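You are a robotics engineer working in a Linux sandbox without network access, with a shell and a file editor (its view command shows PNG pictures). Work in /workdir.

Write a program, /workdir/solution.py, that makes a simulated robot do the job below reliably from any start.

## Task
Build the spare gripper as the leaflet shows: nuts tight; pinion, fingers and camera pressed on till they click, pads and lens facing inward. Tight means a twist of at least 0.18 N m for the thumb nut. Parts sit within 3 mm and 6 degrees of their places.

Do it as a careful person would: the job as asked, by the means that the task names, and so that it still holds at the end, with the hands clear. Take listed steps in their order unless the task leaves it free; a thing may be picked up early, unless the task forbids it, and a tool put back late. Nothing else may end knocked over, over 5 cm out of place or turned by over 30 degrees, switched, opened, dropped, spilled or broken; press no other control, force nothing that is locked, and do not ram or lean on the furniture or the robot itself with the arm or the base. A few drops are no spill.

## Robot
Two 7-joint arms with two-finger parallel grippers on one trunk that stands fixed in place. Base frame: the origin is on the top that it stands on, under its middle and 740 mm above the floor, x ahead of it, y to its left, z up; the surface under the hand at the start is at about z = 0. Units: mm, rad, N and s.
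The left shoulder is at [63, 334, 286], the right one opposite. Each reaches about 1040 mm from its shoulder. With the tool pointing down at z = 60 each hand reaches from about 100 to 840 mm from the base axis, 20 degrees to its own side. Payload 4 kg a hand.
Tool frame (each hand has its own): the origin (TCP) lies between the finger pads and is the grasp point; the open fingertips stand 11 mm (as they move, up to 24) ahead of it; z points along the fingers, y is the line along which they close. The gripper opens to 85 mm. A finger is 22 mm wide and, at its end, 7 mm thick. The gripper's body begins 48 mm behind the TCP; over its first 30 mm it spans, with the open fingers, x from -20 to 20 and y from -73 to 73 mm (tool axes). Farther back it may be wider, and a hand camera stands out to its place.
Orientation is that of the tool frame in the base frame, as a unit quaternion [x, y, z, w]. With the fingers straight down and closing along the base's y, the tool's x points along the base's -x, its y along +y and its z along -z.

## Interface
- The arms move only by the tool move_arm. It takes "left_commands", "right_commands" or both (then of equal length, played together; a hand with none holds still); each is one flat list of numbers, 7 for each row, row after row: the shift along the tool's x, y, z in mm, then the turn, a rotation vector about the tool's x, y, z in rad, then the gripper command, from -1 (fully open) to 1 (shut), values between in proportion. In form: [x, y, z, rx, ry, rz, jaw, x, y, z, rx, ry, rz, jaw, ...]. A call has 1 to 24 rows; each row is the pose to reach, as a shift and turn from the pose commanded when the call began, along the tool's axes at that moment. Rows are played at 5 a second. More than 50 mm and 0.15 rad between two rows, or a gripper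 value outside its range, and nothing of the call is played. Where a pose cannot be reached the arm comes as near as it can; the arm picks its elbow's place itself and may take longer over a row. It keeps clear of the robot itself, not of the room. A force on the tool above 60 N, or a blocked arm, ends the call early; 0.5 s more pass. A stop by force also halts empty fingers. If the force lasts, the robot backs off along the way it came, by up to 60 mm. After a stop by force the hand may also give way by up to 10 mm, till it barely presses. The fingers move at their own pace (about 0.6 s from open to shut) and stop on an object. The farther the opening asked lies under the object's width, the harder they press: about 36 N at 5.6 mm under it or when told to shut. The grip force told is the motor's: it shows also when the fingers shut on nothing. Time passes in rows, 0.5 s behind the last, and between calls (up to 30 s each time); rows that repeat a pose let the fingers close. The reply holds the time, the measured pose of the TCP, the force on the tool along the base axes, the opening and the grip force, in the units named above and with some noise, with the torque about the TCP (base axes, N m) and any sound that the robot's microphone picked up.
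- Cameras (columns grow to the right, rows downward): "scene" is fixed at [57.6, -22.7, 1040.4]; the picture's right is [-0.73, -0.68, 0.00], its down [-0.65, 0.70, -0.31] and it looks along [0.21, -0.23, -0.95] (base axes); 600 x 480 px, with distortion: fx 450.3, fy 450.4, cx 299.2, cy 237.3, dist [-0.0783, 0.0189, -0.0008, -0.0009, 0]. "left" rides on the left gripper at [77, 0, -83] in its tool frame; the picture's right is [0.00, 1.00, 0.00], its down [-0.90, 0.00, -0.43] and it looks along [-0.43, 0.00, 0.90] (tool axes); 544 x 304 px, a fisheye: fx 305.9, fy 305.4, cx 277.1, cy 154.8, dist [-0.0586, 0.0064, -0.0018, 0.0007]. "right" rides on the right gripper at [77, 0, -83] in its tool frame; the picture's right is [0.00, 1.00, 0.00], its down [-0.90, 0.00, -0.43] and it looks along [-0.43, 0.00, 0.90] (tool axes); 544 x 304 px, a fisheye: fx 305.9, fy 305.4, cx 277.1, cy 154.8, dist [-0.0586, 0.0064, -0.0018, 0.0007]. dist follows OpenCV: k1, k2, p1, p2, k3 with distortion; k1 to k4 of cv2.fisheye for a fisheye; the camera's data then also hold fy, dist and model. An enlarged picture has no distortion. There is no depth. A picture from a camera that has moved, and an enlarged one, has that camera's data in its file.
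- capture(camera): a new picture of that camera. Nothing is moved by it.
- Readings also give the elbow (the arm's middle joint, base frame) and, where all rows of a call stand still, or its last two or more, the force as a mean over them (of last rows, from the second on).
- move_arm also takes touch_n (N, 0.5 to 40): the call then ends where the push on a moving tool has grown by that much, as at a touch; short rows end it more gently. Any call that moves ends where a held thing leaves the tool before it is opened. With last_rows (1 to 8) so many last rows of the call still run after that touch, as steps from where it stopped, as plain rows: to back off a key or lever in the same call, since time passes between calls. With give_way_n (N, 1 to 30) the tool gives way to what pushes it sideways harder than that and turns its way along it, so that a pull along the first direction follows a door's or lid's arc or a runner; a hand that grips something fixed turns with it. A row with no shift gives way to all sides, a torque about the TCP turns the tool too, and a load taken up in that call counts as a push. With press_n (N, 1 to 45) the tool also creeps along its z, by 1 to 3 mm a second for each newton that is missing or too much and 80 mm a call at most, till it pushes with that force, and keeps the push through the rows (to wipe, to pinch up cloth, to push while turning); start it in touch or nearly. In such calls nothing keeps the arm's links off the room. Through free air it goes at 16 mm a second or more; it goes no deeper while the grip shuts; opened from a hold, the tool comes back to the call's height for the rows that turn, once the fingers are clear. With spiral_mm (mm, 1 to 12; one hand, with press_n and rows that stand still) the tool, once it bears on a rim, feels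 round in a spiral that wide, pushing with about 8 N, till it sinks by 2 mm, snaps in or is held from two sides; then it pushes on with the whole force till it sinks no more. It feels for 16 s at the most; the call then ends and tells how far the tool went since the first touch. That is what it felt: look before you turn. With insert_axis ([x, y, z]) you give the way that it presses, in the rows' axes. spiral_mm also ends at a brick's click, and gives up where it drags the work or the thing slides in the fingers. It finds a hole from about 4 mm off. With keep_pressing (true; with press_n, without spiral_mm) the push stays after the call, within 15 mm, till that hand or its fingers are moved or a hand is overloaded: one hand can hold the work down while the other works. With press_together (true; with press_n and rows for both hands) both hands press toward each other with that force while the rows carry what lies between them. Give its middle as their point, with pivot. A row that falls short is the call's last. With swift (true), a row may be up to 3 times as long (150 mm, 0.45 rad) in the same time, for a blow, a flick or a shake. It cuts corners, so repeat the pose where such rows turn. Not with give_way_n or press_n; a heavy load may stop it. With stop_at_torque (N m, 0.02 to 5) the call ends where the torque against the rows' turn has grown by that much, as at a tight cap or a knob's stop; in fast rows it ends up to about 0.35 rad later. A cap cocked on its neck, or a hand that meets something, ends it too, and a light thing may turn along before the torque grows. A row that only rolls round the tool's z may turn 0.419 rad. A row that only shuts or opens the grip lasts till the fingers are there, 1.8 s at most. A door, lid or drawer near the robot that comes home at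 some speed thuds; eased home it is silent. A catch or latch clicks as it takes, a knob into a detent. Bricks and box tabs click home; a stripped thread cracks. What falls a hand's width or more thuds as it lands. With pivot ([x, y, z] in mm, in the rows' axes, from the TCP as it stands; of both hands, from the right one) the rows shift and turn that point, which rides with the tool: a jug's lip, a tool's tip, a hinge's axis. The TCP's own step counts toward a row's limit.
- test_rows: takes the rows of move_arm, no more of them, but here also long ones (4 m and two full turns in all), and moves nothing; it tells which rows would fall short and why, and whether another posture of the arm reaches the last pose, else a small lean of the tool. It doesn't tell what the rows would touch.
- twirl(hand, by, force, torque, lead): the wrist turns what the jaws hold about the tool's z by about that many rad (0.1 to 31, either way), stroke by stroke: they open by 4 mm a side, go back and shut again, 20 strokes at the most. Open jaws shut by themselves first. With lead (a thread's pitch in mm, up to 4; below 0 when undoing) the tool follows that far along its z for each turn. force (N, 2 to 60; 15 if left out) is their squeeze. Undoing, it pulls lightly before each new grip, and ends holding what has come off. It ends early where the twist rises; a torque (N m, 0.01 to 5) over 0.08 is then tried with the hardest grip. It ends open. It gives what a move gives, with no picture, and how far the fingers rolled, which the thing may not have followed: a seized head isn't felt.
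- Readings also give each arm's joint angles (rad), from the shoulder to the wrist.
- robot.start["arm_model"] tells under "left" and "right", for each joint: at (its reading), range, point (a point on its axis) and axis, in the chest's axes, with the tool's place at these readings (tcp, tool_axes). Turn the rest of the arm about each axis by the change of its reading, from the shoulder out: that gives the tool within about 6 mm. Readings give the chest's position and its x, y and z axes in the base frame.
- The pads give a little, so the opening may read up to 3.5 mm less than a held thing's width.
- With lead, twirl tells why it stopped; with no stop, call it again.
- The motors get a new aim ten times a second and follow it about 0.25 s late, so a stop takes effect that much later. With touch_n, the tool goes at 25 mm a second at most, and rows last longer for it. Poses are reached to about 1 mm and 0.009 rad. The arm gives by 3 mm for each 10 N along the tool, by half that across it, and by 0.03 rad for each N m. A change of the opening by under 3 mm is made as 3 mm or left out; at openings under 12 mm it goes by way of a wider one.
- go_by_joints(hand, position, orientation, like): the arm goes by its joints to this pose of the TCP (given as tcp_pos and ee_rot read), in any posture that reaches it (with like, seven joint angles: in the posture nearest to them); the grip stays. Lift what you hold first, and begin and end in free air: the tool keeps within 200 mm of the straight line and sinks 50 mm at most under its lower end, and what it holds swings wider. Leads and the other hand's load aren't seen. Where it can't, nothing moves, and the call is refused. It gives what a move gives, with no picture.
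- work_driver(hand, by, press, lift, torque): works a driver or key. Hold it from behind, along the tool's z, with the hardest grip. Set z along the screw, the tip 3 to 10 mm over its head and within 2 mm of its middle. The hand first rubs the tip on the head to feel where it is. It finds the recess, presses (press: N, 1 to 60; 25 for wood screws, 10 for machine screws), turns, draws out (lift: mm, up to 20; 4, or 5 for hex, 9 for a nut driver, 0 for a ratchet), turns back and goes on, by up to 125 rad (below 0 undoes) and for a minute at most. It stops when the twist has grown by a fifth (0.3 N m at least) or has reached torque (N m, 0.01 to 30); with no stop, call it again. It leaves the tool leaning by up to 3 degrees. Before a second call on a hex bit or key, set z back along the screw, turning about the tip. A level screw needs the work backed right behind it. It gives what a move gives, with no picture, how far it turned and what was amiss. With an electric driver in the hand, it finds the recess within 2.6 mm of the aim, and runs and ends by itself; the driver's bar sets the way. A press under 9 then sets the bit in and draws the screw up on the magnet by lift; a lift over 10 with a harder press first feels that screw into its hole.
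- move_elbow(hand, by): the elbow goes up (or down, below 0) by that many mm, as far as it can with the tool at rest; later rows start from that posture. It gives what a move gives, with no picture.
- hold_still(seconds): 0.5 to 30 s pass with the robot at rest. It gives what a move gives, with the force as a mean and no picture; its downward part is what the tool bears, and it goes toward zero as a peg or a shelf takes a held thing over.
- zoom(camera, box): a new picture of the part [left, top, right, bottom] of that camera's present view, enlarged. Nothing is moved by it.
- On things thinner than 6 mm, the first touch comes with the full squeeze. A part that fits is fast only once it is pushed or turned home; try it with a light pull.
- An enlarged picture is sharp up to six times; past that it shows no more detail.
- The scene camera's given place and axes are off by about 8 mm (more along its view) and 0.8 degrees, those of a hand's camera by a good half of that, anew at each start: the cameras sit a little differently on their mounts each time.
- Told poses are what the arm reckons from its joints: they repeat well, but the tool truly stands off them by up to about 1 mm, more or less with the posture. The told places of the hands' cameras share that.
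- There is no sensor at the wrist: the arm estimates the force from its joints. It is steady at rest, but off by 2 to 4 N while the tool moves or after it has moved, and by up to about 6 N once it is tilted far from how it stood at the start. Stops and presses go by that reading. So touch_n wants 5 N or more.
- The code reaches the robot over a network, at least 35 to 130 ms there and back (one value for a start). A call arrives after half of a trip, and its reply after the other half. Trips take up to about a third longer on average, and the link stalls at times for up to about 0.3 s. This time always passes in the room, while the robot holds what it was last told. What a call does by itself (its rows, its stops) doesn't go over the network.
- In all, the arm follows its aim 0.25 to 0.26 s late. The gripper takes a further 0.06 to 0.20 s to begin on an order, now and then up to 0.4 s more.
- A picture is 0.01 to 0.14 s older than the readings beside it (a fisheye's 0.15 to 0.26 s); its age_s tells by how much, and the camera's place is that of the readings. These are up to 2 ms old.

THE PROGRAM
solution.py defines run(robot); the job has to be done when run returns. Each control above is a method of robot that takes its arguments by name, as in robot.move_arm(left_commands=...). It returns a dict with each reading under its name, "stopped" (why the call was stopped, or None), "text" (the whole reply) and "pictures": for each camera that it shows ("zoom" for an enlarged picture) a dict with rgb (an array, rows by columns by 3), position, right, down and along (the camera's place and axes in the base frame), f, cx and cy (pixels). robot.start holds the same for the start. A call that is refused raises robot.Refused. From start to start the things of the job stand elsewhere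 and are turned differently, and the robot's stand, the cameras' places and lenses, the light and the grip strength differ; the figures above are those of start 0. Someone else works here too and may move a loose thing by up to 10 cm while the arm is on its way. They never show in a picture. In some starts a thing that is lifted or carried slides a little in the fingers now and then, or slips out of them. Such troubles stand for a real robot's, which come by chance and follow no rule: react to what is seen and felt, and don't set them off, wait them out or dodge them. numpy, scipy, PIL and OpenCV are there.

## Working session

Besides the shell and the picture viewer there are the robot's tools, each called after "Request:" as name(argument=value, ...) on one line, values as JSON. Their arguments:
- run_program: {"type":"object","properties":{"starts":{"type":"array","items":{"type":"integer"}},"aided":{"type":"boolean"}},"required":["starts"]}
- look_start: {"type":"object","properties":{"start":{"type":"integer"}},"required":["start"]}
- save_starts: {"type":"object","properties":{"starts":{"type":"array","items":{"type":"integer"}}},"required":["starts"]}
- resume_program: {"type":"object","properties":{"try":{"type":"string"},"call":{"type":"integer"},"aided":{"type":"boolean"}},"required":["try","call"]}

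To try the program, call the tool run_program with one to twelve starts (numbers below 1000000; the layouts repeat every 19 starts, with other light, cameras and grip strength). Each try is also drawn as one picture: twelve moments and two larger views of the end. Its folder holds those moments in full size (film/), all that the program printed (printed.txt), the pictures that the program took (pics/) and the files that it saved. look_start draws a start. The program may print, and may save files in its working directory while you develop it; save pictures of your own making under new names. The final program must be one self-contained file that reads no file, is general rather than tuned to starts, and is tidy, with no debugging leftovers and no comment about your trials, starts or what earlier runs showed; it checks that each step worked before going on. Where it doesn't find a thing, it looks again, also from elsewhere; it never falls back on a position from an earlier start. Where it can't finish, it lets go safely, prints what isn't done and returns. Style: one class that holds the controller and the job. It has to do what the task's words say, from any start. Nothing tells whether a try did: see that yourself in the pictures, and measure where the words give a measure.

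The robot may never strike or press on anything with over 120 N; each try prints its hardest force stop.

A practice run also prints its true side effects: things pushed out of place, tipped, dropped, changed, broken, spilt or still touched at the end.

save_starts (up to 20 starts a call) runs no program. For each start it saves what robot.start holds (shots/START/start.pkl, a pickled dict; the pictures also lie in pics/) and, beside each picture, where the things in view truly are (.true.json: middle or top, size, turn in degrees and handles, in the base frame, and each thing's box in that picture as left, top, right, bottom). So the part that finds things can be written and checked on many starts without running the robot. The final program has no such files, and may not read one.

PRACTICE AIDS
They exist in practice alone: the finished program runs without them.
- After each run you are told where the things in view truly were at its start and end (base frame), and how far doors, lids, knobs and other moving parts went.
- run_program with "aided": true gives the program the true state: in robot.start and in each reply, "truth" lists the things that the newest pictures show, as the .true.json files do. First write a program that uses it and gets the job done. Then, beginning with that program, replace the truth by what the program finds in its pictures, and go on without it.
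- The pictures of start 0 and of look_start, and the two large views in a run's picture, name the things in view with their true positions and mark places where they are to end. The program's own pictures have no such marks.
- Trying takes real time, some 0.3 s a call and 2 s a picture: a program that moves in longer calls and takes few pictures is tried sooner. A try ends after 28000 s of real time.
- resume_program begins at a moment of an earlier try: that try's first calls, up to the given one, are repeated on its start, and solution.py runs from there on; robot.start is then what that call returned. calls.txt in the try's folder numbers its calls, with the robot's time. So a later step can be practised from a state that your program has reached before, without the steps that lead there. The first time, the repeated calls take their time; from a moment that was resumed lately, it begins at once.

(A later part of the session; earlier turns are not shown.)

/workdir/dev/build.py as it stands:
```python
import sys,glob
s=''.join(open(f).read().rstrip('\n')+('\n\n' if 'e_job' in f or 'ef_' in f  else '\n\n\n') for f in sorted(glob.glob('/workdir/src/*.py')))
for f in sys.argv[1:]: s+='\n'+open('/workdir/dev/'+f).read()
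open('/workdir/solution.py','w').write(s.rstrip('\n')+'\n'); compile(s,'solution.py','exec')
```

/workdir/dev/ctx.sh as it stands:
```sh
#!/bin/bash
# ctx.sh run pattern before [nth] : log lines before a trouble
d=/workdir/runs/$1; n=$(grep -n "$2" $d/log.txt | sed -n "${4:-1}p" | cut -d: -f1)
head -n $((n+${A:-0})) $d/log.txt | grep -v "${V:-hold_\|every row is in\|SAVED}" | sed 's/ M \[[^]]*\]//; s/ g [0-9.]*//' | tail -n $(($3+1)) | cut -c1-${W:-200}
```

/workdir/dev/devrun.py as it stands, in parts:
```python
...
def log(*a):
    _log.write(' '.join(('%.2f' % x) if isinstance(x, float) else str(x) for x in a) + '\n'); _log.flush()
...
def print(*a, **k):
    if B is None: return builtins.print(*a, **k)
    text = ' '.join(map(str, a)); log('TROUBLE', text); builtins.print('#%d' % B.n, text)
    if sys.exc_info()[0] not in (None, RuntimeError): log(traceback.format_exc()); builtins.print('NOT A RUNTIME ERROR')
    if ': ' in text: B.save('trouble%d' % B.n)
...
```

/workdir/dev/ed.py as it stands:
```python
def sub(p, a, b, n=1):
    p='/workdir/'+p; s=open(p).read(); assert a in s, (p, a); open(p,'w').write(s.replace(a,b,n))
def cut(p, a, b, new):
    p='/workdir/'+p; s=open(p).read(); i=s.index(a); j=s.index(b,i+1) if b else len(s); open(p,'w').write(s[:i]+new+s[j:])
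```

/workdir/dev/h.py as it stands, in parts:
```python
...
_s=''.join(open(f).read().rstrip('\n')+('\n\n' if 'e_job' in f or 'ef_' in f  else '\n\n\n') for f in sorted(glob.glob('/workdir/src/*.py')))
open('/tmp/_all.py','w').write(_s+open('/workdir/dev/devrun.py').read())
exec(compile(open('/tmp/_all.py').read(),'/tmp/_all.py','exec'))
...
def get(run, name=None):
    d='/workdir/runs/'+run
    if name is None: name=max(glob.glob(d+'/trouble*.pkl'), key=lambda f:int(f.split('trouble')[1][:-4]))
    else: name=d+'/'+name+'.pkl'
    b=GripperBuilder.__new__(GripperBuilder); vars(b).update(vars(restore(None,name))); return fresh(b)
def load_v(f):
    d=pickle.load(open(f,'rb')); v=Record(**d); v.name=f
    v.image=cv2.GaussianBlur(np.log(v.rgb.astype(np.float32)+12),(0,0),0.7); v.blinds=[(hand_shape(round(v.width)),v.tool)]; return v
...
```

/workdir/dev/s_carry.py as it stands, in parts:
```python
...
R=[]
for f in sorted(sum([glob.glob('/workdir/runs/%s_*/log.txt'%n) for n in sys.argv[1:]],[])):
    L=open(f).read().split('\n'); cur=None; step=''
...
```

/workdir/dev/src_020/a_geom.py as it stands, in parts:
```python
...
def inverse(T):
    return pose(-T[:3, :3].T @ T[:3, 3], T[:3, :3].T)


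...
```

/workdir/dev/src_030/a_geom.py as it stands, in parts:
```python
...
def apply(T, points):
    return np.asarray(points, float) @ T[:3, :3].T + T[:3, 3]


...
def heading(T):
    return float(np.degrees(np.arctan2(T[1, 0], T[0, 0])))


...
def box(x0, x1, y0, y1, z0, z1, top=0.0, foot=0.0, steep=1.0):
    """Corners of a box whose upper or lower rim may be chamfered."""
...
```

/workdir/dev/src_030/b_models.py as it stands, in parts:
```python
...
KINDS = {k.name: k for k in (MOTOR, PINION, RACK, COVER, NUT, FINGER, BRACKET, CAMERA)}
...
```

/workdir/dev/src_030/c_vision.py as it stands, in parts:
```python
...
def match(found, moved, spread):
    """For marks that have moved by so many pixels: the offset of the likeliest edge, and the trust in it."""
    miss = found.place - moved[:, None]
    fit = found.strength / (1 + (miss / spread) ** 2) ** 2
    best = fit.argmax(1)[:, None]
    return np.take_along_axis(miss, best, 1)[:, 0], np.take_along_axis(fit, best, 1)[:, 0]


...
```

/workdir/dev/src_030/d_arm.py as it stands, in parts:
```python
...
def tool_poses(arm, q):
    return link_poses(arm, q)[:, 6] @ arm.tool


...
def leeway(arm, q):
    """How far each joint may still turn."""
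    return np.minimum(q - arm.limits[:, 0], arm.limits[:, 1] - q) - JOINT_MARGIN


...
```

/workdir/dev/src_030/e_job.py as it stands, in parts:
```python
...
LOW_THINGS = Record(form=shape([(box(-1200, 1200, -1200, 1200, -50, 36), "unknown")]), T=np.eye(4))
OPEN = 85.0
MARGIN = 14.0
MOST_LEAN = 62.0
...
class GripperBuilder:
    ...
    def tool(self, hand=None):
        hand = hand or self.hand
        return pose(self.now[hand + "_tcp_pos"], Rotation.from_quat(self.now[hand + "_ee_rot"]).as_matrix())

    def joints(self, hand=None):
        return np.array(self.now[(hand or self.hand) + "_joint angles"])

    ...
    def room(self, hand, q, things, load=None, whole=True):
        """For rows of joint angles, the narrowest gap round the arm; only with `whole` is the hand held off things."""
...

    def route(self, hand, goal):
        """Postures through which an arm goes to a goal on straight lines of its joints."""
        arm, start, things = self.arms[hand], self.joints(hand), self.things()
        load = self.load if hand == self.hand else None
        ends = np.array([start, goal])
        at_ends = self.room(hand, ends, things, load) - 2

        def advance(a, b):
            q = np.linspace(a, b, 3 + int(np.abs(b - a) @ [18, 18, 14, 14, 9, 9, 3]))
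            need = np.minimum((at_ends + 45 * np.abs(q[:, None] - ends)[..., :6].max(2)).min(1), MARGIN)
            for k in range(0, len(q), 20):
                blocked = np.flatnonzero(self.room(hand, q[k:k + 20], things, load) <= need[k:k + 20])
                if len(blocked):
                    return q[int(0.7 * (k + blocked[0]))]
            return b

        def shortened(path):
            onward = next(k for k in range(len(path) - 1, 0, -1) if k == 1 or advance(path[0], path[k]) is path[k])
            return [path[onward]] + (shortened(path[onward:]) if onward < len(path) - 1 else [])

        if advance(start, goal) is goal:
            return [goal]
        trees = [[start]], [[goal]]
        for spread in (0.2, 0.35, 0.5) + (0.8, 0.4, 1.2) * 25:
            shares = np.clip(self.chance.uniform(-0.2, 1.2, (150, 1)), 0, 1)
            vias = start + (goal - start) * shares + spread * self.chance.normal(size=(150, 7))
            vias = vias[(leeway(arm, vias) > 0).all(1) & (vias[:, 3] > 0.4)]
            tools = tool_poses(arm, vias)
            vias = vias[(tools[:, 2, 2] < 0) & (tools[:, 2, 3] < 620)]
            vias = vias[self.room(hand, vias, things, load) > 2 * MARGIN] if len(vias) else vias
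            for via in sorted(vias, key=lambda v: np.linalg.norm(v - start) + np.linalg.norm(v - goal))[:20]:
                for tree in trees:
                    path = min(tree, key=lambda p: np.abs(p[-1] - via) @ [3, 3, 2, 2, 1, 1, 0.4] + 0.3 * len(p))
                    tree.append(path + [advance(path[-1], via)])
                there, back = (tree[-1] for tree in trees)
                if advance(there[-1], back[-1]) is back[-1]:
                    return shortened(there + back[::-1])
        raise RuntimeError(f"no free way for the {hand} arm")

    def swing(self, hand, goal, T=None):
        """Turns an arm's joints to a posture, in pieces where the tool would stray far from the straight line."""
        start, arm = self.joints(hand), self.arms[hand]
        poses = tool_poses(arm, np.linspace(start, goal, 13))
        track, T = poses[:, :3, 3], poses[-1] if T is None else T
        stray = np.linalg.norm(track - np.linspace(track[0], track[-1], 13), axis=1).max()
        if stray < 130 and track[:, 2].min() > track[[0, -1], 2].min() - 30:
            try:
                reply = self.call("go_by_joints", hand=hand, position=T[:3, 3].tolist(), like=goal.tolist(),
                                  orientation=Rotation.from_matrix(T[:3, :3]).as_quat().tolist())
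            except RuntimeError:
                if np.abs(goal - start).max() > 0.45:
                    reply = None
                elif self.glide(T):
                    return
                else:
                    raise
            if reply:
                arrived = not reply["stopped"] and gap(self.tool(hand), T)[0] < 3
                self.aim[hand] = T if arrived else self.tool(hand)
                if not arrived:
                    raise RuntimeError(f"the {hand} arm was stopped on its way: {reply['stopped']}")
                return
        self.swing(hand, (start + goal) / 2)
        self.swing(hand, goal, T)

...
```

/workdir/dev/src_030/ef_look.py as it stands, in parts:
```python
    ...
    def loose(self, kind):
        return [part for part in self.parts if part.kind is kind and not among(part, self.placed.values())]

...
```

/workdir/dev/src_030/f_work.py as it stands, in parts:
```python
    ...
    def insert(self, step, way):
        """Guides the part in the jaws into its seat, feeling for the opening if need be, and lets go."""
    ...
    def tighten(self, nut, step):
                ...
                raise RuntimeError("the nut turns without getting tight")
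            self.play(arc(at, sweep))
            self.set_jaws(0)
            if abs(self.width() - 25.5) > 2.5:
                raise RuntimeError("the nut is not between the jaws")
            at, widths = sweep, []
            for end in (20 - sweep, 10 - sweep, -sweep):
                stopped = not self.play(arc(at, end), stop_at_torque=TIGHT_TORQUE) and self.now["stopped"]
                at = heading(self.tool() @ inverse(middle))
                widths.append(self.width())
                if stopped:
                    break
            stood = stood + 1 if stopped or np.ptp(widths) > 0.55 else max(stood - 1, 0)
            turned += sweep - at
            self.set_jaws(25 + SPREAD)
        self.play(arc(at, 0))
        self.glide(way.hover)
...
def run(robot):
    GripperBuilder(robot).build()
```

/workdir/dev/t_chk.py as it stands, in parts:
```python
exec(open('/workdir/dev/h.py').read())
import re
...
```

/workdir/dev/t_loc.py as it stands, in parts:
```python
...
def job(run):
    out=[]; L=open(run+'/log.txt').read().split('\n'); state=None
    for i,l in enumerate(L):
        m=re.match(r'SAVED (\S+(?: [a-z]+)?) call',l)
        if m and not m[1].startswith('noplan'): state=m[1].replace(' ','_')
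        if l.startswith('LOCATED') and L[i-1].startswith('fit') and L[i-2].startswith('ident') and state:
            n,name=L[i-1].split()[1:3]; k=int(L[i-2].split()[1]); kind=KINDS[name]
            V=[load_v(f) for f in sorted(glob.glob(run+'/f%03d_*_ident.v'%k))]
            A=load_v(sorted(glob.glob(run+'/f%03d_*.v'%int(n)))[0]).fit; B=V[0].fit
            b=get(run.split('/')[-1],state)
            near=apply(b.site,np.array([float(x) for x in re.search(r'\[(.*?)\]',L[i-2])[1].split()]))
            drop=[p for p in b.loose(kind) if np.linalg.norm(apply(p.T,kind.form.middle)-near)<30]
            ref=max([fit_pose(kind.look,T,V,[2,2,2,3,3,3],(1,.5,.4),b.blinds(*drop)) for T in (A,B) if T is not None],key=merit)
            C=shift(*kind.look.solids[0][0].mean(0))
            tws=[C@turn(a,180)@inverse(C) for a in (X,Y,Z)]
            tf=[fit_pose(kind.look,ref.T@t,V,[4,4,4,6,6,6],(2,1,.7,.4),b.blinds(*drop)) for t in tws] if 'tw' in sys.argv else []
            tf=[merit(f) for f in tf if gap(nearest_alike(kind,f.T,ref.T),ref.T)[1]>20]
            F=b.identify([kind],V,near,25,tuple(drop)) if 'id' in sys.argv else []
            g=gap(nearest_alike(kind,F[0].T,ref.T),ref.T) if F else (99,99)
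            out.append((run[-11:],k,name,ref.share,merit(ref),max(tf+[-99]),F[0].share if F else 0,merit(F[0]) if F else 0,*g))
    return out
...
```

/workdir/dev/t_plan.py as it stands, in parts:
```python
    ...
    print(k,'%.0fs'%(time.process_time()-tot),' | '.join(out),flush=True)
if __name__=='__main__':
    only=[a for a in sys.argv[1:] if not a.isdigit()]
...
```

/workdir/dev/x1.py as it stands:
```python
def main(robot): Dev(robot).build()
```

```bash
cd /workdir; python - <<'EOF'
import sys; sys.path.insert(0,'dev')
from ed import *
sub('src/f_work.py','at = heading(self.tool() @ inverse(middle))','at = heading(self.aim[self.hand] @ inverse(middle))')
EOF
cat > dev/t_carry.py <<'EOF'
exec(open('/workdir/dev/h.py').read())
import re
from multiprocessing import Pool
def cases(run):
    L=open(run+'/log.txt').read().split('\n'); out=[]; state=None; cur=None; lastq=None
    for i,l in enumerate(L):
        m=re.match(r'SAVED (\S+(?: [a-z]+)?) call',l)
        if m and not m[1].startswith(('noplan','trouble')): state=m[1].replace(' ','_')
        m=re.match(r'  #(\d+) ([\d.]+) go_by (\w) .* g [\d.]+ \[(.*?)\]',l)
        if m: lastq=np.array([float(x) for x in m[4].split()]); hand={'l':'left','r':'right'}[m[3]]
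        if l.startswith('load') and cur is None and 'move_' in L[i-1]: cur=[lastq]; n=int(l.split()[1])
        elif cur is not None and m: cur.append(lastq)
        elif cur is not None and l.startswith(('load','TROUBLE')):
            if l.startswith('load'):
                f=glob.glob(run+'/f%03d_load_*.v'%n)[0]; v=load_v(f)
                out.append(dict(run=run.split('/')[-1],state=state,hand=hand,path=[v.joints[hand]]+cur[1:],name=f[:-2].split('_')[-1],grip=inverse(v.fit)@v.tool,T=v.fit,n=n))
            cur=None
    return out
def strays(b,hand,path):
    q=np.concatenate([np.linspace(a,c,20) for a,c in zip(path,path[1:])]); p=apply(inverse(b.site),tool_poses(b.arms[hand],q)[:,:3,3]); e=p[[0,-1]]
    return np.array([min(e[:,1].min(),-190)-p[:,1].min(), p[:,1].max()-max(e[:,1].max(),240), min(e[:,0].min(),-300)-p[:,0].min(), p[:,2].max()-max(e[:,2].max(),200)]), p[:,1].min(), np.linalg.norm(np.diff(p,axis=0),axis=1).sum()
def job(c):
    b=get(c['run'],c['state']); kind=KINDS[c['name']]; hand=c['hand']
    if not b.loose(kind): return None
    part=min(b.loose(kind),key=lambda p:np.linalg.norm(p.T[:2,3]-c['T'][:2,3])); b.hand=hand; b.load=Record(part=part,grip=c['grip'],width=20)
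    b.now[hand+'_joint angles']=list(c['path'][0]); old=strays(b,hand,c['path'])
    if old[0].max()<25: return None
    t=time.process_time()
    try: path=[c['path'][0]]+b.route(hand,c['path'][-1]); new=strays(b,hand,path)
    except RuntimeError: new=None
    return c['run'],c['n'],c['name'],old,new,time.process_time()-t,len(path) if new else 0
if __name__=='__main__':
  with Pool(2) as p:
    C=sum(p.map(cases,sorted(sum([glob.glob('/workdir/runs/%s_*'%n) for n in ('027','029','030')],[]))),[])
    R=[r for r in p.map(job,C,1) if r]
  print(len(C),len(R),'cpu',np.percentile([r[5] for r in R],[50,90,100]),'len',np.mean([r[3][2] for r in R]),np.mean([r[4][2] for r in R if r[4]]))
  for r in R:
    if not r[4] or r[4][0].max()>50 or r[5]>8: print(r[0],r[1],r[2],r[3][0].round(),'->',r[4] and r[4][0].round(),r[4] and '%.0f'%r[4][1],'cpu %.1f'%r[5],r[6])
EOF
python - <<'EOF'
import sys; sys.path.insert(0,'/workdir/dev')
from ed import *
cut('src/e_job.py','    def route(self','    def swing(','''    def route(self, hand, goal):
        """Postures through which an arm goes to a goal on straight lines of its joints.

        A part is carried low and well inside the bench's rim; that space widens only while no way is found in it.
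        """
        arm, start, things = self.arms[hand], self.joints(hand), self.things()
        load = self.load if hand == self.hand else None
        ends, slack = np.array([start, goal]), 20.0
        at_ends = self.room(hand, ends, things, load) - 2

        def over_bench(q):
            return apply(inverse(self.site), tool_poses(arm, q)[:, :3, 3])

        def astray(q):
            space, spots = np.r_[CARRYING_SPACE, over_bench(ends)], over_bench(q)
            return (np.maximum(space.min(0) - spots, spots - space.max(0)).max(1) > slack) & bool(load)

        def advance(a, b):
            q = np.linspace(a, b, 3 + int(np.abs(b - a) @ [18, 18, 14, 14, 9, 9, 3]))
            need = np.minimum((at_ends + 45 * np.abs(q[:, None] - ends)[..., :6].max(2)).min(1), MARGIN)
            need[astray(q)] = np.inf
            for k in range(0, len(q), 20):
                blocked = np.flatnonzero(self.room(hand, q[k:k + 20], things, load) <= need[k:k + 20])
                if len(blocked):
                    return q[int(0.7 * (k + blocked[0]))]
            return b

        def shortened(path):
            onward = next(k for k in range(len(path) - 1, 0, -1) if k == 1 or advance(path[0], path[k]) is path[k])
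            return [path[onward]] + (shortened(path[onward:]) if onward < len(path) - 1 else [])

        if advance(start, goal) is goal:
            return [goal]
        trees = [[start]], [[goal]]
        for spread in (0.2, 0.35, 0.5) + (0.8, 0.4, 1.2) * 30:
            shares = np.clip(self.chance.uniform(-0.2, 1.2, (1000, 1)), 0, 1)
            vias = start + (goal - start) * shares + spread * self.chance.normal(size=(1000, 7))
            tools = tool_poses(arm, vias)
            vias = vias[(leeway(arm, vias) > 0).all(1) & (vias[:, 3] > 0.4) & ~astray(vias)
                        & (tools[:, 2, 2] < 0) & (tools[:, 2, 3] < 620)][:100]
            vias = vias[self.room(hand, vias, things, load) > 2 * MARGIN] if len(vias) else vias
            for via in sorted(vias, key=lambda v: np.linalg.norm(v - start) + np.linalg.norm(v - goal))[:20]:
                for tree in trees:
                    path = min(tree, key=lambda p: np.abs(p[-1] - via) @ [3, 3, 2, 2, 1, 1, 0.4] + 0.3 * len(p))
                    tree.append(path + [advance(path[-1], via)])
                there, back = (tree[-1] for tree in trees)
                if advance(there[-1], back[-1]) is back[-1]:
                    return shortened(there + back[::-1])
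            slack *= 1.06
        raise RuntimeError(f"no free way for the {hand} arm")

''')
sub('src/e_job.py','''OPEN = 85.0
''','''CARRYING_SPACE = box(-300, 460, -190, 240, 0, 200)
OPEN = 85.0
''')
EOF
time OMP_NUM_THREADS=1 python dev/t_carry.py
```

```text
459 55 cpu [0.1  1.05 6.94] len 823.8726141738807 606.8014574694465
027_start61 92 finger [ 327. -106.  217.  395.] -> [ 201. -110.  -22.  138.] -456 cpu 6.9 5
029_start79 71 nut [282. -65. -41. 174.] -> [ 62. -65. -58.  52.] -312 cpu 2.0 6
030_start106 53 rack [ 205. -152.  125.   65.] -> [  42. -166.   81.   37.] -232 cpu 3.0 4
real	0m15.358s
user	0m25.232s
sys	0m2.099s
```

```bash
cd /workdir; A=14 dev/ctx.sh 027_start61 "^load 92" 12 | grep -v "move_" | sed 's/ F \[[^]]*\]//' | cut -c1-150;  A=10 dev/ctx.sh 029_start79 "^load 71" 10 | grep -v "move_" | sed 's/ F \[[^]]*\]//' | cut -c1-150; cat > /tmp/t1.py <<'EOF'
exec(open('/workdir/dev/h.py').read())
for r in ('027_start61','029_start79'):
    b=get(r,'getting_ready'); print([apply(inverse(b.site),a.shoulder).round() for a in b.arms.values()], apply(inverse(b.site),[0,0,0]).round(), heading(b.site))
print(b.arms['left'].limits.T)
EOF
python /tmp/t1.py
```

```text
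  #599 1061.40 go_by l  [-141.     67.57  434.8 ] lean 30 w 21.80 [ 0.83 -0.27 -0.03  1.8   0.08  1.09 -1.87] 
  #600 go_by_joints was refused: it found no way there; nothing moved
  #601 1063.50 go_by l  [-202.73  -42.38  545.33] lean 53 w 21.80 [ 0.63 -0.76 -0.02  1.86 -0.26  1.15 -1.64] 
  #602 go_by_joints was refused: it found no way there; nothing moved
  #603 1066.30 go_by l  [-224.99 -114.4   579.62] lean 65 w 21.80 [ 1.18 -0.93 -0.23  1.88  0.27  1.13 -2.33] 
  #604 go_by_joints was refused: it found no way there; nothing moved
  #605 1068.50 go_by l  [-250.45 -144.43  570.19] lean 67 w 21.80 [ 0.81 -1.09 -0.1   1.9  -0.16  1.17 -1.87] 
  #606 1070.20 go_by l  [-242.52 -194.61  596.21] lean 77 w 21.80 [ 0.52 -1.25 -0.02  1.92 -0.5   1.19 -1.52] 
  #607 1073.20 go_by l  [-226.13 -413.52  476.66] lean 29 w 21.80 [ 1.39 -0.51 -0.44  1.72 -0.51  1.48 -1.4 ] 
  #608 1076.20 go_by l  [-517.31 -470.34  438.09] lean 42 w 21.80 [ 2.26  0.24 -0.87  1.51 -0.5   1.76 -1.3 ] 
  #609 1079.90 go_by l  [-144.94 -580.07  245.8 ] lean 13 w 21.80 [ 2.29  0.36 -0.48  1.69  0.33  0.96 -1.62] 
  #610 1083.10 go_by l  [ -70.51 -476.69  210.88] lean 27 w 21.80 [ 2.27  0.69 -0.47  1.37  0.56  1.57 -0.79] 
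  #611 1086.40 go_by l  [  -6.16 -386.02  179.75] lean 49 w 21.80 [ 2.41  0.87 -0.02  1.28  0.56  1.67  0.1 ] 
load 71 True share 0.86 [ 0.04  0.03  0.1   0.52  0.03 -0.13] TRUE [-0.4 -0.3 -0.4] tilt 1
  #331 659.00 go_by l  [-112.18 -522.97  205.41] lean 40 w 25.10 [ 1.63  0.95 -0.71  1.13  0.14  0.66  1.83] 
  #332 660.40 go_by l  [-180.17 -534.63  309.54] lean 44 w 25.10 [ 1.57  0.74 -0.75  1.25 -0.07  0.72  1.74] 
  #333 663.70 go_by l  [-257.61 -145.49  372.97] lean 25 w 25.10 [ 1.21  0.17 -0.57  1.58  0.27  1.02  2.14] 
  #334 665.80 go_by l  [-242.63   16.8   243.48] lean 8 w 25.10 [ 1.26  0.65 -0.17  1.15  0.18  1.45  2.04] 
  #335 668.00 go_by l  [-161.07  175.61  100.57] lean 15 w 25.10 [ 1.17  0.91 -0.05  1.14  0.31  0.96  2.04] 
load 72 True share 0.78 [-1.58 -0.01 -0.07 -0.19  0.42  0.39] TRUE [ 0.3 -1.2 -0.1] tilt 0
[array([-400., -178.,  285.]), array([ 260., -177.,  286.])] [ -69. -238.   -0.] -90.13695870318419
[array([-750., -126.,  287.]), array([ -90., -127.,  287.])] [-420. -186.    1.] -89.9175539035521
[[-3.05 -2.2  -3.05  0.03 -3.05 -2.04 -3.05]
 [ 3.05  2.2   3.05  2.53  3.05  2.04  3.05]]
```

```bash
cd /workdir; python dev/build.py devrun.py x1.py; cp -r src dev/src_031; grep -h FINAL runs/030_*/log.txt | python -c "
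import sys,re,numpy as np
for l in sys.stdin:
    v=[(n,np.array([float(x) for x in a.split()]),t) for n,a,t in re.findall(r'(\w+) \[(.*?)\]/(\d+)',l)]
    w=max(v,key=lambda e:np.linalg.norm(e[1])); print(len(v),w,max(int(e[2]) for e in v))"; rm -rf runs/00* runs/01*
```

```text
11 ('2rack', array([-0.9, -0.9,  0.1]), '0') 0
11 ('cover', array([ 0.7, -1. ,  0.9]), '0') 0
11 ('1rack', array([-2.1, -0.3,  0.6]), '0') 0
11 ('2rack', array([-1.9,  0.2,  0.5]), '0') 0
11 ('camera', array([-0.8, -0.7, -0.5]), '0') 0
11 ('2finger', array([-1.8,  0.4,  1. ]), '0') 0
11 ('2finger', array([-1.6, -0.6,  0.7]), '0') 0
11 ('1rack', array([ 0. , -1.3,  0.6]), '0') 0
11 ('camera', array([-0. , -0.2, -1. ]), '0') 0
11 ('1rack', array([-1.5, -0.6,  0.5]), '0') 0
11 ('camera', array([188.2, 187.6, -86.2]), '0') 92
11 ('cover', array([1. , 0.4, 1. ]), '0') 0
```

Request:
run_program(starts=[107,108,109,110,111,112,113,114,115,116,117,118], aided=true)

```text
start 107: the program ran to its end; ended at 1336 s after 749 calls; force stops 0; side effects: none; picture: runs/031_start107/film.png
truly, at the start (base frame, mm): servo motor middle [399.0, 107.0, 23.0], turned -62.0 degrees; toothed rack middle [124.0, -3.0, 22.0], turned 73.0 degrees; toothed rack middle [223.0, -283.0, 16.0], turned 30.0 degrees; slotted cover middle [460.0, 37.0, 21.0], turned 0.0 degrees; camera bracket middle [510.0, -43.0, 47.0], turned 0.0 degrees; thumb nut middle [23.0, 186.0, 8.0], turned 140.0 degrees; gripper finger middle [601.0, -103.0, 10.0], turned 4.0 degrees; thumb nut middle [20.0, -125.0, 14.0], turned 27.0 degrees; gripper finger middle [325.0, -257.0, 10.0], turned -3.0 degrees; brass pinion middle [-51.0, -106.0, 8.0], turned 35.0 degrees; wrist camera middle [408.0, -249.0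, 15.0], turned -168.0 degrees; gripper leaflet middle [406.0, 262.0, 133.0], turned -4.0 degrees; gripper housing middle [270.0, -50.0, 47.0], turned 0.0 degrees
truly, at the end (base frame, mm): servo motor middle [270.0, -63.0, 47.0], turned 0.0 degrees; toothed rack middle [269.0, -55.0, 78.0], turned -180.0 degrees; toothed rack middle [270.0, -71.0, 78.0], turned 0.0 degrees; slotted cover middle [271.0, -62.0, 75.0], turned 0.0 degrees; camera bracket middle [270.0, -3.0, 59.0], turned 0.0 degrees; thumb nut middle [344.0, -63.0, 85.0], turned 118.0 degrees; gripper finger middle [302.0, -63.0, 112.0], turned -180.0 degrees; thumb nut middle [196.0, -63.0, 85.0], turned -8.0 degrees; gripper finger middle [236.0, -63.0, 112.0], turned 0.0 degrees; wrist camera middle [270.0, -5.0, 101.0], turned 0.0 degrees; gripper leaflet middle [406.0, 262.0, 133.0], turned -4.0 degrees
#40 getting ready: the left arm was stopped on its way: stopped (left hand): the arm was blocked (forearm on something outside); the commanded pose is now the measured one
#749 The gripper is built.

start 108: the program ran to its end; ended at 1297 s after 744 calls; force stops 0; side effects: none; picture: runs/031_start108/film.png
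truly, at the start (base frame, mm): servo motor middle [145.0, 149.0, 29.0], turned -123.0 degrees; toothed rack middle [305.0, 50.0, 16.0], turned -61.0 degrees; toothed rack middle [53.0, -136.0, 16.0], turned -76.0 degrees; slotted cover middle [422.0, -158.0, 21.0], turned -45.0 degrees; camera bracket middle [401.0, -250.0, 47.0], turned -45.0 degrees; thumb nut middle [-7.0, -178.0, 8.0], turned -104.0 degrees; gripper finger middle [338.0, -197.0, 16.0], turned 82.0 degrees; thumb nut middle [67.0, 47.0, 14.0], turned -15.0 degrees; gripper finger middle [190.0, -281.0, 10.0], turned 42.0 degrees; brass pinion middle [104.0, 7.0, 11.0], turned 81.0 degrees; wrist camera middle [266.0, -339.0, 15.0], turned 134.0 degrees; gripper leaflet middle [527.0, 116.0, 133.0], turned -52.0 degrees; gripper housing middle [226.0, -85.0, 47.0], turned -45.0 degrees
truly, at the end (base frame, mm): servo motor middle [216.0, -94.0, 47.0], turned -45.0 degrees; toothed rack middle [223.0, -88.0, 78.0], turned 135.0 degrees; toothed rack middle [212.0, -100.0, 78.0], turned -45.0 degrees; slotted cover middle [217.0, -94.0, 75.0], turned -45.0 degrees; camera bracket middle [260.0, -52.0, 59.0], turned -45.0 degrees; thumb nut middle [269.0, -146.0, 85.0], turned -135.0 degrees; gripper finger middle [241.0, -118.0, 112.0], turned 135.0 degrees; thumb nut middle [165.0, -42.0, 85.0], turned -46.0 degrees; gripper finger middle [194.0, -70.0, 112.0], turned -45.0 degrees; wrist camera middle [258.0, -53.0, 101.0], turned -45.0 degrees; stand leaflet middle [100.0, 665.0, 133.0], turned -45.0 degrees
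#691 camera: the left arm was stopped on its way: stopped (left hand): the held thing left the tool; the commanded pose is now the measured one
#744 The gripper is built.

start 109: the program ran to its end; ended at 1451 s after 784 calls; force stops 0; side effects: none; picture: runs/031_start109/film.png
truly, at the start (base frame, mm): servo motor middle [466.0, -159.0, 23.0], turned -30.0 degrees; toothed rack middle [452.0, 55.0, 16.0], turned -4.0 degrees; toothed rack middle [443.0, 207.0, 16.0], turned -65.0 degrees; slotted cover middle [313.0, -260.0, 21.0], turned -90.0 degrees; camera bracket middle [257.0, -310.0, 47.0], turned -90.0 degrees; thumb nut middle [401.0, -43.0, 8.0], turned 89.0 degrees; gripper finger middle [200.0, -392.0, 10.0], turned -164.0 degrees; thumb nut middle [57.0, 123.0, 8.0], turned 83.0 degrees; gripper finger middle [147.0, -149.0, 15.0], turned 14.0 degrees; brass pinion middle [77.0, -70.0, 5.0], turned -143.0 degrees; wrist camera middle [226.0, -250.0, 21.0], turned 56.0 degrees; gripper leaflet middle [617.0, -129.0, 133.0], turned -90.0 degrees; gripper housing middle [249.0, -70.0, 47.0], turned -90.0 degrees
truly, at the end (base frame, mm): servo motor middle [237.0, -70.0, 47.0], turned -90.0 degrees; toothed rack middle [229.0, -70.0, 78.0], turned -90.0 degrees; slotted cover middle [238.0, -71.0, 75.0], turned -90.0 degrees; camera bracket middle [297.0, -71.0, 59.0], turned -90.0 degrees; thumb nut middle [237.0, 4.0, 85.0], turned 56.0 degrees; gripper finger middle [237.0, -105.0, 112.0], turned 90.0 degrees; thumb nut middle [237.0, -144.0, 85.0], turned 48.0 degrees; gripper finger middle [237.0, -37.0, 112.0], turned -90.0 degrees; wrist camera middle [294.0, -71.0, 101.0], turned -90.0 degrees;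 small peg board middle [262.0, 291.0, 79.0], turned 180.0 degrees; stand foot middle [246.0, 550.0, 21.0], turned -90.0 degrees; hexagon plug middle [211.0, 398.0, 18.0], turned -90.0 degrees; hexagon plug middle [301.0, 398.0, 18.0], turned -90.0 degrees; hexagon plug middle [211.0, 338.0, 18.0], turned -90.0 degrees; hexagon plug middle [301.0, 338.0, 18.0], turned -90.0 degrees
#784 The gripper is built.

start 110: the program ran to its end; ended at 1427 s after 805 calls; force stops 0; side effects: none; picture: runs/031_start110/film.png
truly, at the start (base frame, mm): servo motor middle [70.0, 196.0, 29.0], turned -50.0 degrees; toothed rack middle [168.0, 185.0, 20.0], turned -128.0 degrees; toothed rack middle [160.0, -202.0, 20.0], turned 74.0 degrees; slotted cover middle [417.0, -178.0, 21.0], turned -46.0 degrees; camera bracket middle [401.0, -250.0, 47.0], turned -45.0 degrees; thumb nut middle [120.0, 56.0, 14.0], turned -141.0 degrees; gripper finger middle [272.0, 81.0, 13.0], turned 166.0 degrees; thumb nut middle [56.0, 93.0, 14.0], turned 142.0 degrees; gripper finger middle [196.0, 71.0, 16.0], turned -168.0 degrees; brass pinion middle [12.0, 125.0, 8.0], turned -118.0 degrees; wrist camera middle [494.0, -304.0, 15.0], turned -36.0 degrees; gripper leaflet middle [544.0, 127.0, 133.0], turned -37.0 degrees; gripper housing middle [226.0, -85.0, 47.0], turned -45.0 degrees
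truly, at the end (base frame, mm): servo motor middle [217.0, -93.0, 47.0], turned -45.0 degrees; toothed rack middle [211.0, -100.0, 78.0], turned -45.0 degrees; toothed rack middle [224.0, -89.0, 78.0], turned 135.0 degrees; slotted cover middle [218.0, -95.0, 75.0], turned -44.0 degrees; camera bracket middle [259.0, -51.0, 59.0], turned -45.0 degrees; thumb nut middle [165.0, -42.0, 85.0], turned -167.0 degrees; gripper finger middle [242.0, -118.0, 112.0], turned 135.0 degrees; thumb nut middle [269.0, -146.0, 85.0], turned 105.0 degrees; gripper finger middle [194.0, -71.0, 112.0], turned -45.0 degrees; brass pinion middle [217.0, -93.0, 67.0], turned -108.0 degrees; wrist camera middle [258.0, -53.0, 101.0], turned -45.0 degrees; stand leaflet middle [100.0, 665.0, 133.0], turned -45.0 degrees
#154 first rack: the rack is not where it was
#805 The gripper is built.

start 111: the program ran to its end; ended at 1335 s after 777 calls; force stops 0; side effects: none; picture: runs/031_start111/film.png
truly, at the start (base frame, mm): servo motor middle [440.0, -65.0, 23.0], turned 64.0 degrees; toothed rack middle [254.0, 111.0, 22.0], turned 64.0 degrees; toothed rack middle [438.0, 151.0, 16.0], turned -132.0 degrees; slotted cover middle [337.0, -260.0, 21.0], turned -90.0 degrees; camera bracket middle [257.0, -310.0, 47.0], turned -90.0 degrees; thumb nut middle [122.0, 13.0, 8.0], turned -18.0 degrees; gripper finger middle [132.0, -129.0, 14.0], turned -63.0 degrees; thumb nut middle [408.0, 274.0, 8.0], turned -81.0 degrees; gripper finger middle [211.0, -257.0, 16.0], turned 70.0 degrees; brass pinion middle [472.0, 49.0, 5.0], turned -170.0 degrees; wrist camera middle [173.0, -434.0, 15.0], turned -165.0 degrees; gripper leaflet middle [625.0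, -18.0, 133.0], turned -89.0 degrees; gripper housing middle [249.0, -70.0, 47.0], turned -90.0 degrees
truly, at the end (base frame, mm): servo motor middle [237.0, -69.0, 47.0], turned 90.0 degrees; toothed rack middle [245.0, -69.0, 78.0], turned 90.0 degrees; slotted cover middle [237.0, -69.0, 75.0], turned -90.0 degrees; camera bracket middle [297.0, -70.0, 59.0], turned -90.0 degrees; thumb nut middle [237.0, -144.0, 85.0], turned -56.0 degrees; gripper finger middle [237.0, -103.0, 112.0], turned 90.0 degrees; thumb nut middle [237.0, 4.0, 85.0], turned -117.0 degrees; gripper finger middle [237.0, -37.0, 112.0], turned -90.0 degrees; wrist camera middle [295.0, -70.0, 101.0], turned -91.0 degrees; small peg board middle [262.0, 291.0, 79.0], turned 180.0 degrees; stand foot middle [246.0, 550.0, 21.0], turned -90.0 degrees; hexagon plug middle [211.0, 398.0, 18.0], turned -90.0 degrees; hexagon plug middle [301.0, 398.0, 18.0], turned -90.0 degrees; hexagon plug middle [211.0, 338.0, 18.0], turned -90.0 degrees; hexagon plug middle [301.0, 338.0, 18.0], turned -90.0 degrees
#777 The gripper is built.

start 112: the program ran to its end; ended at 1396 s after 851 calls; force stops 0; side effects: none; picture: runs/031_start112/film.png
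truly, at the start (base frame, mm): servo motor middle [254.0, 83.0, 23.0], turned 162.0 degrees; toothed rack middle [154.0, 119.0, 19.0], turned -12.0 degrees; toothed rack middle [66.0, 179.0, 22.0], turned 13.0 degrees; slotted cover middle [351.0, -176.0, 21.0], turned -49.0 degrees; camera bracket middle [330.0, -250.0, 47.0], turned -45.0 degrees; thumb nut middle [88.0, 79.0, 14.0], turned 133.0 degrees; gripper finger middle [422.0, -60.0, 10.0], turned -173.0 degrees; thumb nut middle [-125.0, -22.0, 8.0], turned 145.0 degrees; gripper finger middle [203.0, 2.0, 16.0], turned -152.0 degrees; brass pinion middle [-51.0, 136.0, 7.0], turned -68.0 degrees; wrist camera middle [198.0, -252.0, 21.0], turned -86.0 degrees; gripper leaflet middle [519.0, 134.0, 133.0], turned -41.0 degrees; gripper housing middle [155.0, -85.0, 47.0], turned -45.0 degrees
truly, at the end (base frame, mm): servo motor middle [146.0, -93.0, 47.0], turned 135.0 degrees; toothed rack middle [141.0, -100.0, 78.0], turned -45.0 degrees; slotted cover middle [146.0, -95.0, 75.0], turned -45.0 degrees; camera bracket middle [189.0, -52.0, 59.0], turned -45.0 degrees; thumb nut middle [199.0, -146.0, 85.0], turned 103.0 degrees; gripper finger middle [170.0, -118.0, 112.0], turned 135.0 degrees; thumb nut middle [94.0, -42.0, 85.0], turned -74.0 degrees; gripper finger middle [123.0, -70.0, 112.0], turned -45.0 degrees; wrist camera middle [187.0, -54.0, 101.0], turned -46.0 degrees; stand foot middle [-286.0, 351.0, 21.0], turned -45.0 degrees; stand leaflet middle [29.0, 665.0, 133.0], turned -45.0 degrees; stand upright middle [-385.0, 469.0, 13.0], turned -45.0 degrees
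#851 The gripper is built.

start 113: the program ran to its end; ended at 1398 s after 830 calls; force stops 0; side effects: none; picture: runs/031_start113/film.png
truly, at the start (base frame, mm): servo motor middle [62.0, -83.0, 27.0], turned 169.0 degrees; toothed rack middle [110.0, 167.0, 22.0], turned 145.0 degrees; toothed rack middle [251.0, 167.0, 16.0], turned -9.0 degrees; slotted cover middle [422.0, -158.0, 21.0], turned -45.0 degrees; camera bracket middle [401.0, -250.0, 47.0], turned -45.0 degrees; thumb nut middle [303.0, 94.0, 8.0], turned -115.0 degrees; gripper finger middle [305.0, -1.0, 16.0], turned 110.0 degrees; thumb nut middle [74.0, 75.0, 14.0], turned -174.0 degrees; gripper finger middle [159.0, 52.0, 16.0], turned -22.0 degrees; brass pinion middle [158.0, -159.0, 10.0], turned -121.0 degrees; wrist camera middle [183.0, -302.0, 15.0], turned 152.0 degrees; gripper leaflet middle [428.0, 273.0, 133.0], turned -53.0 degrees; gripper housing middle [226.0, -85.0, 47.0], turned -45.0 degrees
truly, at the end (base frame, mm): servo motor middle [217.0, -94.0, 47.0], turned 135.0 degrees; toothed rack middle [222.0, -88.0, 78.0], turned 135.0 degrees; toothed rack middle [212.0, -101.0, 78.0], turned -45.0 degrees; slotted cover middle [217.0, -94.0, 75.0], turned -45.0 degrees; camera bracket middle [259.0, -52.0, 59.0], turned -45.0 degrees; thumb nut middle [165.0, -42.0, 85.0], turned -132.0 degrees; gripper finger middle [194.0, -71.0, 112.0], turned -44.0 degrees; thumb nut middle [269.0, -146.0, 85.0], turned 169.0 degrees; gripper finger middle [240.0, -117.0, 112.0], turned 134.0 degrees; wrist camera middle [258.0, -54.0, 101.0], turned -45.0 degrees; stand leaflet middle [100.0, 665.0, 133.0], turned -45.0 degrees
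#546 first finger: the spot for setting down is not free
#555 first finger: the spot for setting down is not free
#619 first finger: the left arm was stopped on its way: stopped (left hand): the held thing left the tool; the commanded pose is now the measured one
#830 The gripper is built.

start 114: the program ran to its end; ended at 1515 s after 847 calls; force stops 0; side effects: none; picture: runs/031_start114/film.png
truly, at the start (base frame, mm): servo motor middle [138.0, -155.0, 26.0], turned -90.0 degrees; toothed rack middle [440.0, -404.0, 16.0], turned -98.0 degrees; toothed rack middle [387.0, -90.0, 20.0], turned 56.0 degrees; slotted cover middle [337.0, -360.0, 21.0], turned -90.0 degrees; camera bracket middle [257.0, -410.0, 47.0], turned -90.0 degrees; thumb nut middle [101.0, 81.0, 8.0], turned -44.0 degrees; gripper finger middle [191.0, -482.0, 13.0], turned -150.0 degrees; thumb nut middle [69.0, -137.0, 8.0], turned -160.0 degrees; gripper finger middle [265.0, -324.0, 16.0], turned 143.0 degrees; brass pinion middle [378.0, 61.0, 9.0], turned 134.0 degrees; wrist camera middle [424.0, -261.0, 15.0], turned -161.0 degrees; gripper leaflet middle [586.0, -92.0, 133.0], turned -97.0 degrees; gripper housing middle [249.0, -170.0, 47.0], turned -90.0 degrees; small peg board middle [262.0, 191.0, 79.0], turned 180.0 degrees
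truly, at the end (base frame, mm): servo motor middle [237.0, -170.0, 47.0], turned -90.0 degrees; toothed rack middle [245.0, -169.0, 78.0], turned 91.0 degrees; toothed rack middle [229.0, -169.0, 78.0], turned -90.0 degrees; slotted cover middle [238.0, -171.0, 75.0], turned -90.0 degrees; camera bracket middle [297.0, -170.0, 59.0], turned -90.0 degrees; thumb nut middle [237.0, -96.0, 85.0], turned -57.0 degrees; gripper finger middle [237.0, -135.0, 112.0], turned -90.0 degrees; thumb nut middle [237.0, -244.0, 85.0], turned -175.0 degrees; gripper finger middle [237.0, -203.0, 112.0], turned 91.0 degrees; wrist camera middle [295.0, -170.0, 101.0], turned -90.0 degrees; stand foot middle [246.0, 450.0, 21.0], turned -90.0 degrees; small peg board middle [262.0, 191.0, 79.0], turned 180.0 degrees; hexagon plug middle [301.0, 298.0, 18.0], turned -90.0 degrees; hexagon plug middle [301.0, 238.0, 18.0], turned -90.0 degrees; hexagon plug middle [211.0, 298.0, 18.0], turned -90.0 degrees
#71 motor: the motor is not where it was
#132 pinion: the left arm was stopped on its way: stopped (left hand): the held thing left the tool; the commanded pose is now the measured one
#677 second finger: the finger did not come up with the hand
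#847 The gripper is built.

start 115: the program ran to its end; ended at 1335 s after 775 calls; force stops 0; side effects: none; picture: runs/031_start115/film.png
truly, at the start (base frame, mm): servo motor middle [459.0, 106.0, 23.0], turned 30.0 degrees; toothed rack middle [406.0, -91.0, 20.0], turned -168.0 degrees; toothed rack middle [153.0, 181.0, 22.0], turned 135.0 degrees; slotted cover middle [337.0, -260.0, 21.0], turned -90.0 degrees; camera bracket middle [257.0, -310.0, 47.0], turned -90.0 degrees; thumb nut middle [418.0, 213.0, 8.0], turned -100.0 degrees; gripper finger middle [127.0, -128.0, 10.0], turned 131.0 degrees; thumb nut middle [275.0, 229.0, 8.0], turned -124.0 degrees; gripper finger middle [470.0, -200.0, 10.0], turned -169.0 degrees; brass pinion middle [363.0, 92.0, 11.0], turned 161.0 degrees; wrist camera middle [261.0, -240.0, 21.0], turned -129.0 degrees; gripper leaflet middle [650.0, -180.0, 133.0], turned -98.0 degrees; small peg board middle [262.0, 291.0, 79.0], turned 180.0 degrees; gripper housing middle [249.0, -70.0, 47.0], turned -90.0 degrees
truly, at the end (base frame, mm): servo motor middle [237.0, -69.0, 47.0], turned 90.0 degrees; toothed rack middle [228.0, -69.0, 78.0], turned -90.0 degrees; slotted cover middle [238.0, -70.0, 75.0], turned -90.0 degrees; camera bracket middle [297.0, -70.0, 59.0], turned -90.0 degrees; thumb nut middle [237.0, -144.0, 85.0], turned -125.0 degrees; gripper finger middle [237.0, -36.0, 112.0], turned -90.0 degrees; thumb nut middle [237.0, 4.0, 85.0], turned -155.0 degrees; gripper finger middle [237.0, -103.0, 112.0], turned 90.0 degrees; wrist camera middle [294.0, -70.0, 101.0], turned -90.0 degrees; small peg board middle [262.0, 291.0, 79.0], turned 180.0 degrees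; stand foot middle [246.0, 550.0, 21.0], turned -90.0 degrees; hexagon plug middle [211.0, 398.0, 18.0], turned -90.0 degrees; hexagon plug middle [301.0, 398.0, 18.0], turned -90.0 degrees; hexagon plug middle [211.0, 338.0, 18.0], turned -90.0 degrees; hexagon plug middle [301.0, 338.0, 18.0], turned -90.0 degrees
#775 The gripper is built.

start 116: the program ran to its end; ended at 1359 s after 781 calls; force stops 0; side effects: none; picture: runs/031_start116/film.png
truly, at the start (base frame, mm): servo motor middle [100.0, -232.0, 23.0], turned 147.0 degrees; toothed rack middle [316.0, 107.0, 16.0], turned 91.0 degrees; toothed rack middle [218.0, 175.0, 16.0], turned -96.0 degrees; slotted cover middle [422.0, -158.0, 21.0], turned -45.0 degrees; camera bracket middle [401.0, -250.0, 47.0], turned -45.0 degrees; thumb nut middle [150.0, -182.0, 8.0], turned 61.0 degrees; gripper finger middle [322.0, -284.0, 16.0], turned -3.0 degrees; thumb nut middle [10.0, 146.0, 8.0], turned -11.0 degrees; gripper finger middle [465.0, -85.0, 10.0], turned 176.0 degrees; brass pinion middle [289.0, 19.0, 11.0], turned -20.0 degrees; wrist camera middle [506.0, -276.0, 15.0], turned 175.0 degrees; gripper leaflet middle [474.0, 189.0, 133.0], turned -49.0 degrees; gripper housing middle [226.0, -85.0, 47.0], turned -45.0 degrees
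truly, at the end (base frame, mm): servo motor middle [217.0, -94.0, 47.0], turned 135.0 degrees; toothed rack middle [210.0, -98.0, 78.0], turned -45.0 degrees; toothed rack middle [224.0, -88.0, 78.0], turned 135.0 degrees; slotted cover middle [218.0, -94.0, 75.0], turned -45.0 degrees; camera bracket middle [259.0, -51.0, 59.0], turned -45.0 degrees; thumb nut middle [269.0, -146.0, 85.0], turned 15.0 degrees; gripper finger middle [193.0, -69.0, 112.0], turned -45.0 degrees; thumb nut middle [165.0, -42.0, 85.0], turned -42.0 degrees; gripper finger middle [242.0, -118.0, 112.0], turned 135.0 degrees; wrist camera middle [258.0, -53.0, 101.0], turned -45.0 degrees; stand leaflet middle [99.0, 665.0, 133.0], turned -45.0 degrees
#781 The gripper is built.

start 117: the program ran to its end; ended at 1469 s after 805 calls; force stops 0; side effects: none; picture: runs/031_start117/film.png
truly, at the start (base frame, mm): servo motor middle [403.0, -278.0, 23.0], turned 96.0 degrees; toothed rack middle [-26.0, -158.0, 16.0], turned -25.0 degrees; toothed rack middle [360.0, -471.0, 19.0], turned -27.0 degrees; slotted cover middle [287.0, -610.0, 21.0], turned -90.0 degrees; camera bracket middle [207.0, -660.0, 47.0], turned -90.0 degrees; thumb nut middle [-29.0, -322.0, 8.0], turned -178.0 degrees; gripper finger middle [282.0, -732.0, 10.0], turned -133.0 degrees; thumb nut middle [262.0, -240.0, 14.0], turned 172.0 degrees; gripper finger middle [306.0, -342.0, 16.0], turned -121.0 degrees; brass pinion middle [332.0, -402.0, 8.0], turned 150.0 degrees; wrist camera middle [433.0, -608.0, 15.0], turned 49.0 degrees; gripper leaflet middle [564.0, -320.0, 133.0], turned -84.0 degrees; small peg board middle [212.0, -59.0, 79.0], turned 180.0 degrees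; gripper housing middle [199.0, -420.0, 47.0], turned -90.0 degrees; hexagon plug middle [251.0, -12.0, 18.0], turned -90.0 degrees; stand leaflet middle [641.0, 200.0, 133.0], turned -90.0 degrees
truly, at the end (base frame, mm): servo motor middle [187.0, -420.0, 47.0], turned 90.0 degrees; toothed rack middle [196.0, -420.0, 78.0], turned 90.0 degrees; toothed rack middle [179.0, -419.0, 78.0], turned -90.0 degrees; slotted cover middle [187.0, -419.0, 75.0], turned -91.0 degrees; camera bracket middle [247.0, -420.0, 59.0], turned -90.0 degrees; thumb nut middle [187.0, -346.0, 85.0], turned 32.0 degrees; gripper finger middle [188.0, -453.0, 112.0], turned 89.0 degrees; thumb nut middle [187.0, -494.0, 85.0], turned 119.0 degrees; gripper finger middle [187.0, -386.0, 112.0], turned -90.0 degrees; wrist camera middle [245.0, -420.0, 101.0], turned -90.0 degrees; stand gusset middle [262.0, 465.0, 59.0], turned -90.0 degrees; stand upright middle [210.0, 354.0, 13.0], turned -90.0 degrees; stand upright middle [215.0, 413.0, 13.0], turned -90.0 degrees; stand foot middle [196.0, 200.0, 21.0], turned -90.0 degrees; stand gusset middle [152.0, 465.0, 59.0], turned -90.0 degrees
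#805 The gripper is built.

start 118: the program ran to its end; ended at 1325 s after 756 calls; force stops 0; side effects: none; picture: runs/031_start118/film.png
truly, at the start (base frame, mm): servo motor middle [405.0, 196.0, 15.0], turned 104.0 degrees; toothed rack middle [167.0, 113.0, 20.0], turned 28.0 degrees; toothed rack middle [457.0, -151.0, 16.0], turned 137.0 degrees; slotted cover middle [326.0, -270.0, 21.0], turned -91.0 degrees; camera bracket middle [257.0, -310.0, 47.0], turned -90.0 degrees; thumb nut middle [469.0, 84.0, 8.0], turned -121.0 degrees; gripper finger middle [359.0, -52.0, 16.0], turned -57.0 degrees; thumb nut middle [143.0, 223.0, 8.0], turned 28.0 degrees; gripper finger middle [162.0, 27.0, 16.0], turned 137.0 degrees; brass pinion middle [305.0, 211.0, 11.0], turned -178.0 degrees; wrist camera middle [99.0, -96.0, 15.0], turned -26.0 degrees; gripper leaflet middle [669.0, -88.0, 133.0], turned -92.0 degrees; small peg board middle [262.0, 291.0, 79.0], turned 180.0 degrees; gripper housing middle [249.0, -70.0, 47.0], turned -90.0 degrees; hexagon plug middle [301.0, 338.0, 18.0], turned -90.0 degrees
truly, at the end (base frame, mm): servo motor middle [237.0, -70.0, 47.0], turned 90.0 degrees; toothed rack middle [229.0, -70.0, 78.0], turned -90.0 degrees; toothed rack middle [245.0, -70.0, 78.0], turned 90.0 degrees; slotted cover middle [237.0, -71.0, 75.0], turned -90.0 degrees; camera bracket middle [297.0, -70.0, 59.0], turned -90.0 degrees; thumb nut middle [237.0, 4.0, 85.0], turned -148.0 degrees; gripper finger middle [237.0, -37.0, 112.0], turned -90.0 degrees; thumb nut middle [237.0, -144.0, 85.0], turned 4.0 degrees; gripper finger middle [237.0, -104.0, 112.0], turned 90.0 degrees; wrist camera middle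 [295.0, -70.0, 101.0], turned -90.0 degrees; small peg board middle [262.0, 291.0, 79.0], turned 180.0 degrees; stand foot middle [246.0, 550.0, 21.0], turned -90.0 degrees; hexagon plug middle [211.0, 398.0, 18.0], turned -90.0 degrees; hexagon plug middle [301.0, 398.0, 18.0], turned -90.0 degrees; hexagon plug middle [211.0, 338.0, 18.0], turned -90.0 degrees; hexagon plug middle [301.0, 338.0, 18.0], turned -90.0 degrees
#756 The gripper is built.
```

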